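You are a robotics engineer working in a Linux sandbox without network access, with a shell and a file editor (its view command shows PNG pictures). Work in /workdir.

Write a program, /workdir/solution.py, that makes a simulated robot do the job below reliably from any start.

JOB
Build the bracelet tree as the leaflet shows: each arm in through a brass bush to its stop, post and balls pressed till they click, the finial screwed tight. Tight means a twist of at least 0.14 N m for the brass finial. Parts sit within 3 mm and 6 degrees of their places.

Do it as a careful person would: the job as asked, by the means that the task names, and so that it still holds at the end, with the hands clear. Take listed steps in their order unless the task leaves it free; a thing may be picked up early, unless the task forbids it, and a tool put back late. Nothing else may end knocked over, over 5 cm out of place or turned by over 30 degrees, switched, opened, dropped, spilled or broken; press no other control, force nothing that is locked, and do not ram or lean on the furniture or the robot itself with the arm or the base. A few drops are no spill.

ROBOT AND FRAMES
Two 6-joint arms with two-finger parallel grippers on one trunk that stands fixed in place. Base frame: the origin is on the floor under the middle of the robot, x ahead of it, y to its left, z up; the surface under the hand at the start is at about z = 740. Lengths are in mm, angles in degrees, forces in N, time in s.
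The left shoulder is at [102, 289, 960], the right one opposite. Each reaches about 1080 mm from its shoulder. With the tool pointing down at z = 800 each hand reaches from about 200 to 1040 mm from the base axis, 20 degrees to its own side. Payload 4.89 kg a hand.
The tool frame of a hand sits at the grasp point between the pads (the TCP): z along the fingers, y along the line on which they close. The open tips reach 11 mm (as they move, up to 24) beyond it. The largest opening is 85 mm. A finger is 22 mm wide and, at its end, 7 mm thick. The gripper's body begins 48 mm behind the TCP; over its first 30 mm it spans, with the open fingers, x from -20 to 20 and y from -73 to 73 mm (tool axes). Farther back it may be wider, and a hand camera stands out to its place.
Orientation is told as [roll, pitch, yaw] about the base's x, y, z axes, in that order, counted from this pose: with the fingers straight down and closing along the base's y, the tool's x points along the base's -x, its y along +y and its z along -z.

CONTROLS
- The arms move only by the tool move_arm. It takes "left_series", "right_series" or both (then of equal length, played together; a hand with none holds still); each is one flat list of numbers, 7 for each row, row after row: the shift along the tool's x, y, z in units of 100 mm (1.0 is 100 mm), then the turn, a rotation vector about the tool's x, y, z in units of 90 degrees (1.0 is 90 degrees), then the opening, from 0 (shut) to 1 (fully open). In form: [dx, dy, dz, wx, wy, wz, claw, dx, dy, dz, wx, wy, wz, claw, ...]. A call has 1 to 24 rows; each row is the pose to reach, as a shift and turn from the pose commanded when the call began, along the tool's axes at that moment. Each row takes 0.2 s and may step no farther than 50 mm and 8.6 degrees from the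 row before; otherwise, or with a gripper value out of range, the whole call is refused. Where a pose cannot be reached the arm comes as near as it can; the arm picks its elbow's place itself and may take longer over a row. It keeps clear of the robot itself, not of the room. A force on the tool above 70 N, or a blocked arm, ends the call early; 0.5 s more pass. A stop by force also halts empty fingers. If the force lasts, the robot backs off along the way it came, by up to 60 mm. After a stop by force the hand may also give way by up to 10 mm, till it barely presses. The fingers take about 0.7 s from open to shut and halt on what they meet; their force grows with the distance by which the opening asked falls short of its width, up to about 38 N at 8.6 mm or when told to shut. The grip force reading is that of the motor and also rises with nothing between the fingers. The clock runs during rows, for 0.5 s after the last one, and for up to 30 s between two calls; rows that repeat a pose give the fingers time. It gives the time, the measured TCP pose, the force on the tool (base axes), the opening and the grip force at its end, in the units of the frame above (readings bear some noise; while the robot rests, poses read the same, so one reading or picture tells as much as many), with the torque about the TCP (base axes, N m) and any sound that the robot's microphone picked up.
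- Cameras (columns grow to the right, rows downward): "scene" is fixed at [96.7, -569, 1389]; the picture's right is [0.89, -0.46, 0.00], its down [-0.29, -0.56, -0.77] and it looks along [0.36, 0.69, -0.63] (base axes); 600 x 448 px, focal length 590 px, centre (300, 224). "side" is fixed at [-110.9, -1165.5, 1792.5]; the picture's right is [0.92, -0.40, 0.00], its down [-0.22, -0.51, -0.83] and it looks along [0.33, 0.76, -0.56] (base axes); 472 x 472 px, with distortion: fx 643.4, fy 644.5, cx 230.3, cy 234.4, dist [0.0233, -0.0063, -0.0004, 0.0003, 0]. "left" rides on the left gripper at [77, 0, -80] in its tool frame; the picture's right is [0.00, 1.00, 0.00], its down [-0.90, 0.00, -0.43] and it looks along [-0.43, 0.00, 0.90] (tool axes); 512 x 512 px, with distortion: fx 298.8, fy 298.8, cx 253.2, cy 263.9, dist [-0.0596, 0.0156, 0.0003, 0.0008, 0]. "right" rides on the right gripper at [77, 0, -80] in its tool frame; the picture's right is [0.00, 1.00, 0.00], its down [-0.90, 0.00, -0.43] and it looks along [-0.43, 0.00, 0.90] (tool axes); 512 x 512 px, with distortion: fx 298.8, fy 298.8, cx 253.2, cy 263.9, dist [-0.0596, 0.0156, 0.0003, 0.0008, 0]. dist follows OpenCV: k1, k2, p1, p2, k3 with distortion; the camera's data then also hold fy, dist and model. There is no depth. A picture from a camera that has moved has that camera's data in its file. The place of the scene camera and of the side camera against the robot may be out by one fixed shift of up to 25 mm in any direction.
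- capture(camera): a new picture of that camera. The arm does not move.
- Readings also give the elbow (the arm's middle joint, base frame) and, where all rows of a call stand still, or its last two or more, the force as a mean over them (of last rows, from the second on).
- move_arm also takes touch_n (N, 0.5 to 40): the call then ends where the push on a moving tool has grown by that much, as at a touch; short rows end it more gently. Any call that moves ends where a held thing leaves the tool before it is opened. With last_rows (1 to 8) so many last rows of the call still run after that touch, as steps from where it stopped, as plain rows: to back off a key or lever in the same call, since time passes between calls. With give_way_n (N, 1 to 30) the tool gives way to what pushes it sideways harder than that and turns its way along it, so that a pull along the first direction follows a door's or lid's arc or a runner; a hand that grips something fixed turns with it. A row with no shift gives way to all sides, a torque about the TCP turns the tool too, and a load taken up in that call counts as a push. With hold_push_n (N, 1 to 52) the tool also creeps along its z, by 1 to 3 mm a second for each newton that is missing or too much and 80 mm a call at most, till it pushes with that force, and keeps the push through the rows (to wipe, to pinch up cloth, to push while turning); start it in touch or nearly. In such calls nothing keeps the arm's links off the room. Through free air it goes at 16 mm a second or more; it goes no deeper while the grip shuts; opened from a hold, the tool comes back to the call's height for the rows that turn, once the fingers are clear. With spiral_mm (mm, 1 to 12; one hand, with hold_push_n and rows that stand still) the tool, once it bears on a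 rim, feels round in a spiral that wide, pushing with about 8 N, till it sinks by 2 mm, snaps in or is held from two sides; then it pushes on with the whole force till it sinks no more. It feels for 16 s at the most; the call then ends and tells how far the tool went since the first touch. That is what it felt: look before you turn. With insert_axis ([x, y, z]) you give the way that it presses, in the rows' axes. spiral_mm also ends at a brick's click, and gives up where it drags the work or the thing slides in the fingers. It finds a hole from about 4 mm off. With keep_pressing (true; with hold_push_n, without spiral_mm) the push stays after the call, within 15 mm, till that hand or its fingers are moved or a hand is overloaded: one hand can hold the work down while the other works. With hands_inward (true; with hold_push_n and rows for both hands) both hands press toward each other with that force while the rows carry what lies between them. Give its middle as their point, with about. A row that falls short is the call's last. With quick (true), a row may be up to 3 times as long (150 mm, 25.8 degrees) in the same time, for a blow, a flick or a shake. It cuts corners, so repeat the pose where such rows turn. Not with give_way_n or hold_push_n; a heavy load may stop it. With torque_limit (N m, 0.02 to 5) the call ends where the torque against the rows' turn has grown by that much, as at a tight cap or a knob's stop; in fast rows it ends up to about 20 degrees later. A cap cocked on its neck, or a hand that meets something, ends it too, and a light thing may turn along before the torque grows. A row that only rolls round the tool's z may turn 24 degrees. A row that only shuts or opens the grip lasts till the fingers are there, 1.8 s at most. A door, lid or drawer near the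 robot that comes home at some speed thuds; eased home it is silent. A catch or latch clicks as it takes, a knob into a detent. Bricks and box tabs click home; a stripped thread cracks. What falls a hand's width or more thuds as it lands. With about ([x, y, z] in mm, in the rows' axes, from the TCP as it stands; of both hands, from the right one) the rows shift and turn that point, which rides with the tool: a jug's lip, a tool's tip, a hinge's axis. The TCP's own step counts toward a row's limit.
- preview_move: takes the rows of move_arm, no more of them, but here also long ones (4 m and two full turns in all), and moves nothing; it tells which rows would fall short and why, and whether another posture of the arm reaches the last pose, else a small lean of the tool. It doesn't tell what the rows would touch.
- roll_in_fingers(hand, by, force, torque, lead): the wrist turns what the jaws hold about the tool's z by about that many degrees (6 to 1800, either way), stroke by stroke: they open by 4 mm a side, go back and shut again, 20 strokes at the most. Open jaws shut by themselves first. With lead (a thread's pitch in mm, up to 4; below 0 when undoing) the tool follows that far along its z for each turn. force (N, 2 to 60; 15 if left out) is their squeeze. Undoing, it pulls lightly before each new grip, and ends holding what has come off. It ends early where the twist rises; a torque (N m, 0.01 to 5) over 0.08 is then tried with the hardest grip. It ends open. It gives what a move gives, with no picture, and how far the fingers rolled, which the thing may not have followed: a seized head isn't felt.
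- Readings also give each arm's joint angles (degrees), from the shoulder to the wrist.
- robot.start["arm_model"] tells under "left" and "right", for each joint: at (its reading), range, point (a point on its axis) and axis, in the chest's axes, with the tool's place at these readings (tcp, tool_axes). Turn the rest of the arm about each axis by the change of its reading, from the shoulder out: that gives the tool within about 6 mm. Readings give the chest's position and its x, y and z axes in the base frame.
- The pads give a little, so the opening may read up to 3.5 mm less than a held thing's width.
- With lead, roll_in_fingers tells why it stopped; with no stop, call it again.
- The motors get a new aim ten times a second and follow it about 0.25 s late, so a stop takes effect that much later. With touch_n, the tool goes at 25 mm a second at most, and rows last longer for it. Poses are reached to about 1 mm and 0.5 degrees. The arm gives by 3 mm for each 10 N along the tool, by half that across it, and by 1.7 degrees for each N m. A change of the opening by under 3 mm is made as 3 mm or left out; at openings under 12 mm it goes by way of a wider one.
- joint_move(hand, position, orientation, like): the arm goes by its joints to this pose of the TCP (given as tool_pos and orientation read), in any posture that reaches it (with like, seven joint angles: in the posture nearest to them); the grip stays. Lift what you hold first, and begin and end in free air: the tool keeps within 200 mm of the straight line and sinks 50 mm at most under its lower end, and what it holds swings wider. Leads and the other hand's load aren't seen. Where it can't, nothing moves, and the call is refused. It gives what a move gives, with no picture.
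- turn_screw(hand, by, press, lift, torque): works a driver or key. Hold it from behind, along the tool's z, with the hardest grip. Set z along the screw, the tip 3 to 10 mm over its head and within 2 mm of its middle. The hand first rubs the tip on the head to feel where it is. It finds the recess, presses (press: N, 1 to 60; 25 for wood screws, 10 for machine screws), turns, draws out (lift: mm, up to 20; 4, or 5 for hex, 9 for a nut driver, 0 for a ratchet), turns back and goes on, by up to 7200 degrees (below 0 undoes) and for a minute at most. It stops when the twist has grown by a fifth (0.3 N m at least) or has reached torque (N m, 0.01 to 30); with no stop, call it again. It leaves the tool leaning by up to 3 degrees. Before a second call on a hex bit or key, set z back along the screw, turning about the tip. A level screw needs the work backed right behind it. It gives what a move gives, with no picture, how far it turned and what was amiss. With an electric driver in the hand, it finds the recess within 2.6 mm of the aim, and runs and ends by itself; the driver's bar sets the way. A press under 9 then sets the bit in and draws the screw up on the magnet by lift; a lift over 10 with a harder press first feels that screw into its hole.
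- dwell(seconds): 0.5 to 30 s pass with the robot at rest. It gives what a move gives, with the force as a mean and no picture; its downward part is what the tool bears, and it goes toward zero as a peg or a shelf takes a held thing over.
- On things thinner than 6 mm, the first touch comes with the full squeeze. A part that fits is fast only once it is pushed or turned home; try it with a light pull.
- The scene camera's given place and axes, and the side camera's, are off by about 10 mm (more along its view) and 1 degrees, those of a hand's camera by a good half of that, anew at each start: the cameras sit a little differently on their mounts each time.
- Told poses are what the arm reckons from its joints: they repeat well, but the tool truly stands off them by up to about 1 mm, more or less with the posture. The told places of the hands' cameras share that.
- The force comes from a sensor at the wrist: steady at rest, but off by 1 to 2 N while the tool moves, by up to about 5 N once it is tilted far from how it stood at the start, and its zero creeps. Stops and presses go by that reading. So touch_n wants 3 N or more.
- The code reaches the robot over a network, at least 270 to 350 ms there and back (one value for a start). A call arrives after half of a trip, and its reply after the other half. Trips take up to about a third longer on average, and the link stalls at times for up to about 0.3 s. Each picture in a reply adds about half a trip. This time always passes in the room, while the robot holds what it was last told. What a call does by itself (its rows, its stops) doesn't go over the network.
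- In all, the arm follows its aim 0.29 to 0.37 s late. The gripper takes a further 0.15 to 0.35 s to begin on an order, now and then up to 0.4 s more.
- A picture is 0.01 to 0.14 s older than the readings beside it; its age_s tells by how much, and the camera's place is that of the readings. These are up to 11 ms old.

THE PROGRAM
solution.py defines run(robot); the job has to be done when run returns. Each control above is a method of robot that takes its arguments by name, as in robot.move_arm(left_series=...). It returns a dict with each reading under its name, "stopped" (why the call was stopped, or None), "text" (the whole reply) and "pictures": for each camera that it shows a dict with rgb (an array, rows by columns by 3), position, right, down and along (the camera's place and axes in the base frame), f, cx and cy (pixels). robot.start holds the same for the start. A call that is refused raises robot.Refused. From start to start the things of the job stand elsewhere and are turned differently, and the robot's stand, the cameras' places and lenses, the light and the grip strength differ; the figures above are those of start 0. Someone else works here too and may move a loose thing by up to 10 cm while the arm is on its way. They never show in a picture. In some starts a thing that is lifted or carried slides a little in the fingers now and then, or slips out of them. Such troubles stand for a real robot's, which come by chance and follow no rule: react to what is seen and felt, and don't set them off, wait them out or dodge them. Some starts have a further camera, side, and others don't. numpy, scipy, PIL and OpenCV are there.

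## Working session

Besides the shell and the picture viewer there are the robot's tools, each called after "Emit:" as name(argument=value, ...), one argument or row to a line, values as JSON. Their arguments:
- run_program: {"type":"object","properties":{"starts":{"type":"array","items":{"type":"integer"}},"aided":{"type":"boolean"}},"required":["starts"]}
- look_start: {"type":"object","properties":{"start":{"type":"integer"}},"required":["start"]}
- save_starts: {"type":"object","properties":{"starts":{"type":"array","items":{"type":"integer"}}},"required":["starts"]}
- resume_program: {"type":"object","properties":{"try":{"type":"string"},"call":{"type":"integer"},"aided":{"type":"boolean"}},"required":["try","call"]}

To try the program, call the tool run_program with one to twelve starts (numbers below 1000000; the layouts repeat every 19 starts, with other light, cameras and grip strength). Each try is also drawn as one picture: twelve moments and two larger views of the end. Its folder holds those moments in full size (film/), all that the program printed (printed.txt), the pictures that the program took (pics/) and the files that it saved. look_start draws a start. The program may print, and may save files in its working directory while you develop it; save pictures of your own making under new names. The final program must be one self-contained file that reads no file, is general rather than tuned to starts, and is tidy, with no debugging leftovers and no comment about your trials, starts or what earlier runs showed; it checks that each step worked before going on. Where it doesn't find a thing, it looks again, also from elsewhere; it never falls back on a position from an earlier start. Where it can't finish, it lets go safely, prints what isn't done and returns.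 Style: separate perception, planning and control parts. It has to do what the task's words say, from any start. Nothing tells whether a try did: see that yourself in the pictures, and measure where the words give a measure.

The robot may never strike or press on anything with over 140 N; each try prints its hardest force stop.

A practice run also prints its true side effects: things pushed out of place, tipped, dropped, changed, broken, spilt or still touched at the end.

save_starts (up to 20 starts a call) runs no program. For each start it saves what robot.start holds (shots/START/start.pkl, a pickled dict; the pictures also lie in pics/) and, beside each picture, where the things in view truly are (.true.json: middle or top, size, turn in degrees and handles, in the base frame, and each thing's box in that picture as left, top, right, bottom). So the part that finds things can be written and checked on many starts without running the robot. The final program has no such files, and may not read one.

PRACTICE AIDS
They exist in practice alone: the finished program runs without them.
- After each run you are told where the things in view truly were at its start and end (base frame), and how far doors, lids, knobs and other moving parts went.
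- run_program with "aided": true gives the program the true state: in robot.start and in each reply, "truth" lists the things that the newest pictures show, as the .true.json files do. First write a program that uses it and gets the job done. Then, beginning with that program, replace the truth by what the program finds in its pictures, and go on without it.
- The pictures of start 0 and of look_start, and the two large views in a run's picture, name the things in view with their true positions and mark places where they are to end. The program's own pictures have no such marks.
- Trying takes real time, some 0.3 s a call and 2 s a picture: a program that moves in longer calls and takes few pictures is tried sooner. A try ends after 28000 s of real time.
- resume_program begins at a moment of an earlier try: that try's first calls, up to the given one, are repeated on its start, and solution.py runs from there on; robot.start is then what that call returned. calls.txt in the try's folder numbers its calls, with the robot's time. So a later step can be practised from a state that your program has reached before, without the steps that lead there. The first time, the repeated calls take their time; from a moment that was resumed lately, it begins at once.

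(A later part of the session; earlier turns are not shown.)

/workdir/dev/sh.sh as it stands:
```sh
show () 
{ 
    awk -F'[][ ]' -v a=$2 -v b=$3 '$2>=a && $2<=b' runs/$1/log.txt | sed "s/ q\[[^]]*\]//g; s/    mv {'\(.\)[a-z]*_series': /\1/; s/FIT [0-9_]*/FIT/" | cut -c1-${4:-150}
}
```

Emit:
run_program(
  starts=[30,31,32,33,35,36,37,47],
  aided=true,
)

```text
start 30: the program ran to its end; ended at 2355 s after 1175 calls; force stops 0; side effects: none; picture: runs/030_start30/film.png
truly, at the start (base frame, mm): weighted tree foot middle [481.0, 47.0, 755.0], turned -150.0 degrees; square collar middle [295.0, -48.0, 748.0], turned -66.0 degrees; cross arm middle [328.0, 421.0, 765.0], turned -69.0 degrees; cross arm middle [343.0, 382.0, 765.0], turned -69.0 degrees; cross arm middle [359.0, 343.0, 765.0], turned -69.0 degrees; cross arm middle [374.0, 305.0, 765.0], turned -69.0 degrees; cross arm middle [389.0, 265.0, 765.0], turned -69.0 degrees; tree post middle [443.0, -165.0, 755.0], turned -84.0 degrees; end ball middle [357.0, -263.0, 758.0], turned -109.0 degrees; end ball middle [338.0, -320.0, 758.0], turned -109.0 degrees; end ball middle [418.0, -284.0, 758.0], turned -109.0 degrees; end ball middle [399.0, -341.0, 758.0], turned -109.0 degrees; end ball middle [480.0, -305.0, 758.0], turned -109.0 degrees; brass finial middle [461.0, -361.0, 765.0], turned -109.0 degrees; leaflet middle [737.0, 147.0, 873.0], turned -86.0 degrees; salt lamp middle [574.0, -511.0, 835.0], turned -90.0 degrees
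truly, at the end (base frame, mm): weighted tree foot middle [478.0, 47.0, 755.0], turned 169.0 degrees; square collar middle [478.0, 46.0, 778.0], turned 169.0 degrees; cross arm middle [472.0, 48.0, 879.0], turned -101.0 degrees; cross arm middle [472.0, 48.0, 959.0], turned -101.0 degrees; cross arm middle [479.0, 53.0, 999.0], turned 169.0 degrees; cross arm middle [479.0, 53.0, 919.0], turned 169.0 degrees; cross arm middle [479.0, 53.0, 839.0], turned 169.0 degrees; tree post middle [478.0, 47.0, 893.0], turned -101.0 degrees; end ball middle [560.0, 31.0, 879.0], turned 79.0 degrees; end ball middle [462.0, -34.0, 919.0], turned -11.0 degrees; end ball middle [560.0, 31.0, 959.0], turned 79.0 degrees; end ball middle [462.0, -34.0, 999.0], turned -11.0 degrees; end ball middle [462.0, -35.0, 839.0], turned -11.0 degrees; brass finial middle [478.0, 47.0, 1042.0], turned -45.0 degrees; blue lead middle [311.0, -540.0, 743.0]; blue plug middle [444.0, -598.0, 747.0], turned -90.0 degrees
[1158] setback: arms had slid back from their stops
calls 1175 sim 2355.1 real 3843 cpu 85

start 31: the program ran to its end; ended at 2078 s after 1107 calls; force stops 0; side effects: none; picture: runs/030_start31/film.png
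truly, at the start (base frame, mm): weighted tree foot middle [497.0, -56.0, 755.0], turned 21.0 degrees; square collar middle [357.0, -17.0, 748.0], turned 36.0 degrees; cross arm middle [549.0, 295.0, 765.0], turned -95.0 degrees; cross arm middle [545.0, 254.0, 765.0], turned -95.0 degrees; cross arm middle [542.0, 212.0, 765.0], turned -95.0 degrees; cross arm middle [538.0, 171.0, 765.0], turned -95.0 degrees; cross arm middle [534.0, 128.0, 765.0], turned -95.0 degrees; tree post middle [418.0, -257.0, 755.0], turned -77.0 degrees; end ball middle [378.0, -365.0, 758.0], turned -103.0 degrees; end ball middle [364.0, -423.0, 758.0], turned -103.0 degrees; end ball middle [441.0, -380.0, 758.0], turned -103.0 degrees; end ball middle [428.0, -438.0, 758.0], turned -103.0 degrees; end ball middle [505.0, -394.0, 758.0], turned -103.0 degrees; brass finial middle [491.0, -453.0, 765.0], turned -103.0 degrees; salt lamp middle [624.0, -611.0, 835.0], turned -90.0 degrees; knob board middle [435.0, -409.0, 747.0], turned -103.0 degrees
truly, at the end (base frame, mm): weighted tree foot middle [499.0, -55.0, 755.0], turned -100.0 degrees; square collar middle [499.0, -54.0, 778.0], turned -100.0 degrees; cross arm middle [493.0, -54.0, 959.0], turned -99.0 degrees; cross arm middle [493.0, -54.0, 879.0], turned -99.0 degrees; cross arm middle [500.0, -49.0, 999.0], turned 171.0 degrees; cross arm middle [500.0, -49.0, 919.0], turned 171.0 degrees; cross arm middle [500.0, -48.0, 839.0], turned 171.0 degrees; tree post middle [499.0, -55.0, 893.0], turned -99.0 degrees; end ball middle [581.0, -68.0, 959.0], turned 81.0 degrees; end ball middle [486.0, -137.0, 999.0], turned -9.0 degrees; end ball middle [581.0, -68.0, 879.0], turned 81.0 degrees; end ball middle [486.0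, -137.0, 919.0], turned -9.0 degrees; end ball middle [486.0, -136.0, 839.0], turned -9.0 degrees; brass finial middle [499.0, -55.0, 1042.0], turned -37.0 degrees; blue lead middle [361.0, -640.0, 743.0]
[884] setback: the ball met the pin off its hole
calls 1107 sim 2077.7 real 3282 cpu 76

start 32: the program ran to its end; ended at 2302 s after 1176 calls; force stops 0; side effects: none; picture: runs/030_start32/film.png
truly, at the start (base frame, mm): weighted tree foot middle [513.0, 38.0, 755.0], turned -143.0 degrees; square collar middle [334.0, -11.0, 748.0], turned 130.0 degrees; cross arm middle [492.0, 400.0, 765.0], turned -95.0 degrees; cross arm middle [488.0, 358.0, 765.0], turned -95.0 degrees; cross arm middle [484.0, 316.0, 765.0], turned -95.0 degrees; cross arm middle [481.0, 276.0, 765.0], turned -95.0 degrees; cross arm middle [477.0, 233.0, 765.0], turned -95.0 degrees; tree post middle [405.0, -167.0, 755.0], turned -87.0 degrees; end ball middle [412.0, -268.0, 758.0], turned -86.0 degrees; end ball middle [416.0, -328.0, 758.0], turned -86.0 degrees; end ball middle [477.0, -264.0, 758.0], turned -86.0 degrees; end ball middle [481.0, -324.0, 758.0], turned -86.0 degrees; end ball middle [542.0, -260.0, 758.0], turned -86.0 degrees; brass finial middle [546.0, -320.0, 765.0], turned -86.0 degrees; arm rest board middle [491.0, 316.0, 752.0], turned -95.0 degrees; leaflet middle [750.0, -37.0, 873.0], turned -84.0 degrees
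truly, at the end (base frame, mm): weighted tree foot middle [517.0, 40.0, 755.0], turned 83.0 degrees; square collar middle [518.0, 41.0, 778.0], turned -97.0 degrees; cross arm middle [511.0, 41.0, 879.0], turned -97.0 degrees; cross arm middle [518.0, 46.0, 999.0], turned 173.0 degrees; cross arm middle [518.0, 47.0, 919.0], turned 173.0 degrees; cross arm middle [518.0, 47.0, 839.0], turned 173.0 degrees; cross arm middle [511.0, 41.0, 959.0], turned -97.0 degrees; tree post middle [517.0, 40.0, 893.0], turned -97.0 degrees; end ball middle [508.0, -42.0, 839.0], turned -7.0 degrees; end ball middle [508.0, -42.0, 999.0], turned -7.0 degrees; end ball middle [599.0, 31.0, 959.0], turned 83.0 degrees; end ball middle [508.0, -42.0, 919.0], turned -7.0 degrees; end ball middle [600.0, 31.0, 879.0], turned 83.0 degrees; brass finial middle [517.0, 40.0, 1042.0], turned -112.0 degrees; blue lead middle [311.0, -540.0, 743.0]; blue plug middle [444.0, -598.0, 747.0], turned -90.0 degrees
[162] setback: the left hand shut on 0 mm instead of 46
[302] setback: the fingers met something above the arm
[1157] setback: arms had slid back from their stops
calls 1176 sim 2302.0 real 3554 cpu 94

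start 33: the program ran to its end; ended at 2995 s after 1555 calls; force stops 0; side effects: none; picture: runs/030_start33/film.png
truly, at the start (base frame, mm): weighted tree foot middle [485.0, 44.0, 755.0], turned 141.0 degrees; square collar middle [316.0, 32.0, 748.0], turned -3.0 degrees; cross arm middle [489.0, 367.0, 765.0], turned -100.0 degrees; cross arm middle [482.0, 325.0, 765.0], turned -100.0 degrees; cross arm middle [475.0, 284.0, 765.0], turned -100.0 degrees; cross arm middle [468.0, 244.0, 765.0], turned -100.0 degrees; cross arm middle [460.0, 201.0, 765.0], turned -100.0 degrees; tree post middle [395.0, -126.0, 755.0], turned -95.0 degrees; end ball middle [386.0, -235.0, 758.0], turned -92.0 degrees; end ball middle [384.0, -294.0, 758.0], turned -92.0 degrees; end ball middle [451.0, -237.0, 758.0], turned -92.0 degrees; end ball middle [449.0, -297.0, 758.0], turned -92.0 degrees; end ball middle [516.0, -239.0, 758.0], turned -92.0 degrees; brass finial middle [514.0, -299.0, 765.0], turned -92.0 degrees; leaflet middle [738.0, 136.0, 873.0], turned -101.0 degrees; knob board middle [450.0, -267.0, 747.0], turned -92.0 degrees
truly, at the end (base frame, mm): weighted tree foot middle [486.0, 44.0, 755.0], turned 76.0 degrees; square collar middle [486.0, 43.0, 778.0], turned 75.0 degrees; cross arm middle [480.0, 45.0, 959.0], turned -104.0 degrees; cross arm middle [479.0, 46.0, 879.0], turned -104.0 degrees; cross arm middle [487.0, 50.0, 999.0], turned 166.0 degrees; cross arm middle [487.0, 50.0, 919.0], turned 166.0 degrees; cross arm middle [487.0, 50.0, 839.0], turned 166.0 degrees; tree post middle [486.0, 44.0, 893.0], turned -104.0 degrees; end ball middle [566.0, 23.0, 959.0], turned 76.0 degrees; end ball middle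 [465.0, -37.0, 919.0], turned -14.0 degrees; end ball middle [465.0, -36.0, 999.0], turned -14.0 degrees; end ball middle [465.0, -37.0, 839.0], turned -14.0 degrees; end ball middle [565.0, 24.0, 879.0], turned 76.0 degrees; brass finial middle [486.0, 44.0, 1042.0], turned -54.0 degrees; blue lead middle [311.0, -540.0, 743.0]; blue plug middle [444.0, -598.0, 747.0], turned -90.0 degrees
[600] setback: the ball slipped out of the right hand
[1070] setback: the ball met the pin off its hole
[1222] setback: the ball slipped out of the left hand
[1466] setback: the finial isn't screwed down
[1538] setback: arms had slid back from their stops
calls 1555 sim 2994.4 real 4518 cpu 108

start 35: the program ran to its end; ended at 2339 s after 1214 calls; force stops 0; side effects: none; picture: runs/030_start35/film.png
truly, at the start (base frame, mm): weighted tree foot middle [430.0, 131.0, 755.0], turned 12.0 degrees; square collar middle [270.0, 170.0, 748.0], turned -70.0 degrees; cross arm middle [364.0, 471.0, 765.0], turned -70.0 degrees; cross arm middle [378.0, 432.0, 765.0], turned -70.0 degrees; cross arm middle [393.0, 392.0, 765.0], turned -70.0 degrees; cross arm middle [407.0, 354.0, 765.0], turned -70.0 degrees; cross arm middle [421.0, 313.0, 765.0], turned -70.0 degrees; tree post middle [449.0, -82.0, 755.0], turned -74.0 degrees; end ball middle [235.0, -212.0, 758.0], turned -92.0 degrees; end ball middle [233.0, -272.0, 758.0], turned -92.0 degrees; end ball middle [300.0, -214.0, 758.0], turned -92.0 degrees; end ball middle [298.0, -274.0, 758.0], turned -92.0 degrees; end ball middle [365.0, -217.0, 758.0], turned -92.0 degrees; brass finial middle [363.0, -277.0, 765.0], turned -92.0 degrees; arm rest board middle [398.0, 395.0, 752.0],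 turned -70.0 degrees; leaflet middle [753.0, 149.0, 873.0], turned -92.0 degrees
truly, at the end (base frame, mm): weighted tree foot middle [428.0, 130.0, 755.0], turned -19.0 degrees; square collar middle [428.0, 130.0, 778.0], turned -109.0 degrees; cross arm middle [422.0, 132.0, 959.0], turned -109.0 degrees; cross arm middle [422.0, 132.0, 879.0], turned -109.0 degrees; cross arm middle [430.0, 136.0, 999.0], turned 161.0 degrees; cross arm middle [431.0, 137.0, 919.0], turned 161.0 degrees; cross arm middle [430.0, 136.0, 839.0], turned 161.0 degrees; tree post middle [428.0, 130.0, 893.0], turned -109.0 degrees; end ball middle [401.0, 52.0, 839.0], turned -19.0 degrees; end ball middle [401.0, 52.0, 999.0], turned -19.0 degrees; end ball middle [506.0, 103.0, 959.0], turned 71.0 degrees; end ball middle [401.0, 53.0, 919.0], turned -19.0 degrees; end ball middle [506.0, 103.0, 879.0], turned 71.0 degrees; brass finial middle [428.0, 130.0, 1042.0], turned -101.0 degrees; blue lead middle [311.0, -490.0, 743.0]; blue plug middle [444.0, -548.0, 747.0], turned -90.0 degrees
[1201] setback: arms had slid back from their stops
calls 1214 sim 2338.7 real 3720 cpu 82

start 36: the program ran to its end; ended at 2152 s after 1150 calls; force stops 0; side effects: none; picture: runs/030_start36/film.png
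truly, at the start (base frame, mm): weighted tree foot middle [445.0, 28.0, 755.0], turned 152.0 degrees; square collar middle [474.0, 171.0, 748.0], turned 96.0 degrees; cross arm middle [347.0, 409.0, 765.0], turned -88.0 degrees; cross arm middle [348.0, 367.0, 765.0], turned -88.0 degrees; cross arm middle [350.0, 325.0, 765.0], turned -88.0 degrees; cross arm middle [351.0, 284.0, 765.0], turned -88.0 degrees; cross arm middle [352.0, 241.0, 765.0], turned -88.0 degrees; tree post middle [383.0, -159.0, 755.0], turned -104.0 degrees; end ball middle [381.0, -274.0, 758.0], turned -104.0 degrees; end ball middle [366.0, -332.0, 758.0], turned -104.0 degrees; end ball middle [444.0, -289.0, 758.0], turned -104.0 degrees; end ball middle [429.0, -348.0, 758.0], turned -104.0 degrees; end ball middle [507.0, -305.0, 758.0], turned -104.0 degrees; brass finial middle [492.0, -364.0, 765.0], turned -104.0 degrees; leaflet middle [674.0, -36.0, 873.0], turned -93.0 degrees; knob board middle [436.0, -319.0, 747.0], turned -104.0 degrees
truly, at the end (base frame, mm): weighted tree foot middle [443.0, 26.0, 755.0], turned -180.0 degrees; square collar middle [442.0, 27.0, 778.0], turned 90.0 degrees; cross arm middle [437.0, 26.0, 959.0], turned -90.0 degrees; cross arm middle [437.0, 26.0, 879.0], turned -90.0 degrees; cross arm middle [443.0, 33.0, 1000.0], turned -177.0 degrees; cross arm middle [443.0, 32.0, 919.0], turned -180.0 degrees; cross arm middle [443.0, 33.0, 839.0], turned -180.0 degrees; tree post middle [443.0, 26.0, 893.0], turned -90.0 degrees; end ball middle [526.0, 27.0, 879.0], turned 90.0 degrees; end ball middle [444.0, -56.0, 839.0], turned 0.0 degrees; end ball middle [705.0, -265.0, 750.0], turned 97.0 degrees; end ball middle [443.0, -56.0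, 919.0], turned 0.0 degrees; end ball middle [526.0, 27.0, 959.0], turned 90.0 degrees; brass finial middle [492.0, -364.0, 765.0], turned -104.0 degrees; blue lead middle [311.0, -540.0, 743.0]; blue plug middle [444.0, -598.0, 747.0], turned -90.0 degrees
[114] setback: the post slipped out of the right hand
[824] setback: the ball slipped out of the right hand
[1146] setback: the ball can't be grasped where it lies
[1146] setback: the ball can't be grasped where it lies
[1146] setback: the ball can't be grasped where it lies
[1146] setback: the ball can't be grasped where it lies
[1146] setback: the ball can't be grasped where it lies
[1146] setback: the ball can't be grasped where it lies
[1146] setback: the ball can't be grasped where it lies
[1146] setback: the ball can't be grasped where it lies
[1146] setback: the ball can't be grasped where it lies
[1146] FAILED at 13 ball on arm 3
calls 1150 sim 2152.3 real 3096 cpu 76

start 37: the program ran to its end; ended at 2352 s after 1150 calls; force stops 0; side effects: none; picture: runs/030_start37/film.png
truly, at the start (base frame, mm): weighted tree foot middle [339.0, 12.0, 755.0], turned -90.0 degrees; square collar middle [364.0, 162.0, 748.0], turned -48.0 degrees; cross arm middle [404.0, 420.0, 765.0], turned -98.0 degrees; cross arm middle [398.0, 378.0, 765.0], turned -98.0 degrees; cross arm middle [391.0, 337.0, 765.0], turned -98.0 degrees; cross arm middle [386.0, 297.0, 765.0], turned -98.0 degrees; cross arm middle [379.0, 254.0, 765.0], turned -98.0 degrees; tree post middle [396.0, -118.0, 755.0], turned -92.0 degrees; end ball middle [247.0, -219.0, 758.0], turned -79.0 degrees; end ball middle [259.0, -278.0, 758.0], turned -79.0 degrees; end ball middle [311.0, -206.0, 758.0], turned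 -79.0 degrees; end ball middle [323.0, -265.0, 758.0], turned -79.0 degrees; end ball middle [375.0, -194.0, 758.0], turned -79.0 degrees; brass finial middle [386.0, -253.0, 765.0], turned -79.0 degrees; leaflet middle [735.0, -30.0, 873.0], turned -93.0 degrees; arm rest board middle [398.0, 337.0, 752.0], turned -98.0 degrees
truly, at the end (base frame, mm): weighted tree foot middle [342.0, 10.0, 755.0], turned -9.0 degrees; square collar middle [342.0, 10.0, 778.0], turned -99.0 degrees; cross arm middle [336.0, 11.0, 959.0], turned -98.0 degrees; cross arm middle [336.0, 11.0, 879.0], turned -98.0 degrees; cross arm middle [343.0, 16.0, 999.0], turned 172.0 degrees; cross arm middle [343.0, 16.0, 919.0], turned 172.0 degrees; cross arm middle [343.0, 16.0, 839.0], turned 172.0 degrees; tree post middle [342.0, 10.0, 893.0], turned -98.0 degrees; end ball middle [330.0, -72.0, 839.0], turned -8.0 degrees; end ball middle [330.0, -72.0, 999.0], turned -8.0 degrees; end ball middle [424.0, -2.0, 959.0], turned 82.0 degrees; end ball middle [330.0, -72.0, 919.0], turned -8.0 degrees; end ball middle [424.0, -2.0, 879.0], turned 82.0 degrees; brass finial middle [342.0, 10.0, 1042.0], turned -26.0 degrees; blue lead middle [311.0, -540.0, 743.0]; blue plug middle [444.0, -598.0, 747.0], turned -90.0 degrees
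[1097] setback: the finial isn't screwed down
calls 1150 sim 2352.1 real 3752 cpu 98

start 47: the program ran to its end; ended at 2386 s after 1198 calls; force stops 0; side effects: none; picture: runs/030_start47/film.png
truly, at the start (base frame, mm): weighted tree foot middle [459.0, 75.0, 755.0], turned 156.0 degrees; square collar middle [267.0, -11.0, 748.0], turned 79.0 degrees; cross arm middle [412.0, 449.0, 765.0], turned -87.0 degrees; cross arm middle [414.0, 407.0, 765.0], turned -87.0 degrees; cross arm middle [417.0, 365.0, 765.0], turned -87.0 degrees; cross arm middle [419.0, 324.0, 765.0], turned -87.0 degrees; cross arm middle [421.0, 281.0, 765.0], turned -87.0 degrees; tree post middle [434.0, -93.0, 755.0], turned -92.0 degrees; end ball middle [312.0, -195.0, 758.0], turned -97.0 degrees; end ball middle [304.0, -255.0, 758.0], turned -97.0 degrees; end ball middle [376.0, -203.0, 758.0], turned -97.0 degrees; end ball middle [369.0, -262.0, 758.0], turned -97.0 degrees; end ball middle [441.0, -211.0, 758.0], turned -97.0 degrees; brass finial middle [433.0, -270.0, 765.0], turned -97.0 degrees; leaflet middle [758.0, 43.0, 873.0], turned -86.0 degrees; arm rest board middle [423.0, 366.0, 752.0], turned -87.0 degrees
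truly, at the end (base frame, mm): weighted tree foot middle [458.0, 79.0, 755.0], turned -94.0 degrees; square collar middle [457.0, 79.0, 778.0], turned 86.0 degrees; cross arm middle [458.0, 85.0, 959.0], turned 176.0 degrees; cross arm middle [458.0, 85.0, 879.0], turned 176.0 degrees; cross arm middle [464.0, 78.0, 999.0], turned 86.0 degrees; cross arm middle [464.0, 79.0, 919.0], turned 86.0 degrees; cross arm middle [464.0, 78.0, 839.0], turned 86.0 degrees; tree post middle [458.0, 79.0, 893.0], turned 176.0 degrees; end ball middle [375.0, 84.0, 839.0], turned -94.0 degrees; end ball middle [375.0, 84.0, 999.0], turned -94.0 degrees; end ball middle [452.0, -4.0, 959.0], turned -4.0 degrees; end ball middle [375.0, 84.0, 919.0], turned -94.0 degrees; end ball middle [452.0, -4.0, 879.0], turned -4.0 degrees; brass finial middle [458.0, 79.0, 1042.0], turned -140.0 degrees; blue lead middle [311.0, -540.0, 743.0]; blue plug middle [444.0, -598.0, 747.0], turned -90.0 degrees
[1174] setback: arms had slid back from their stops
calls 1198 sim 2385.9 real 3715 cpu 86
```

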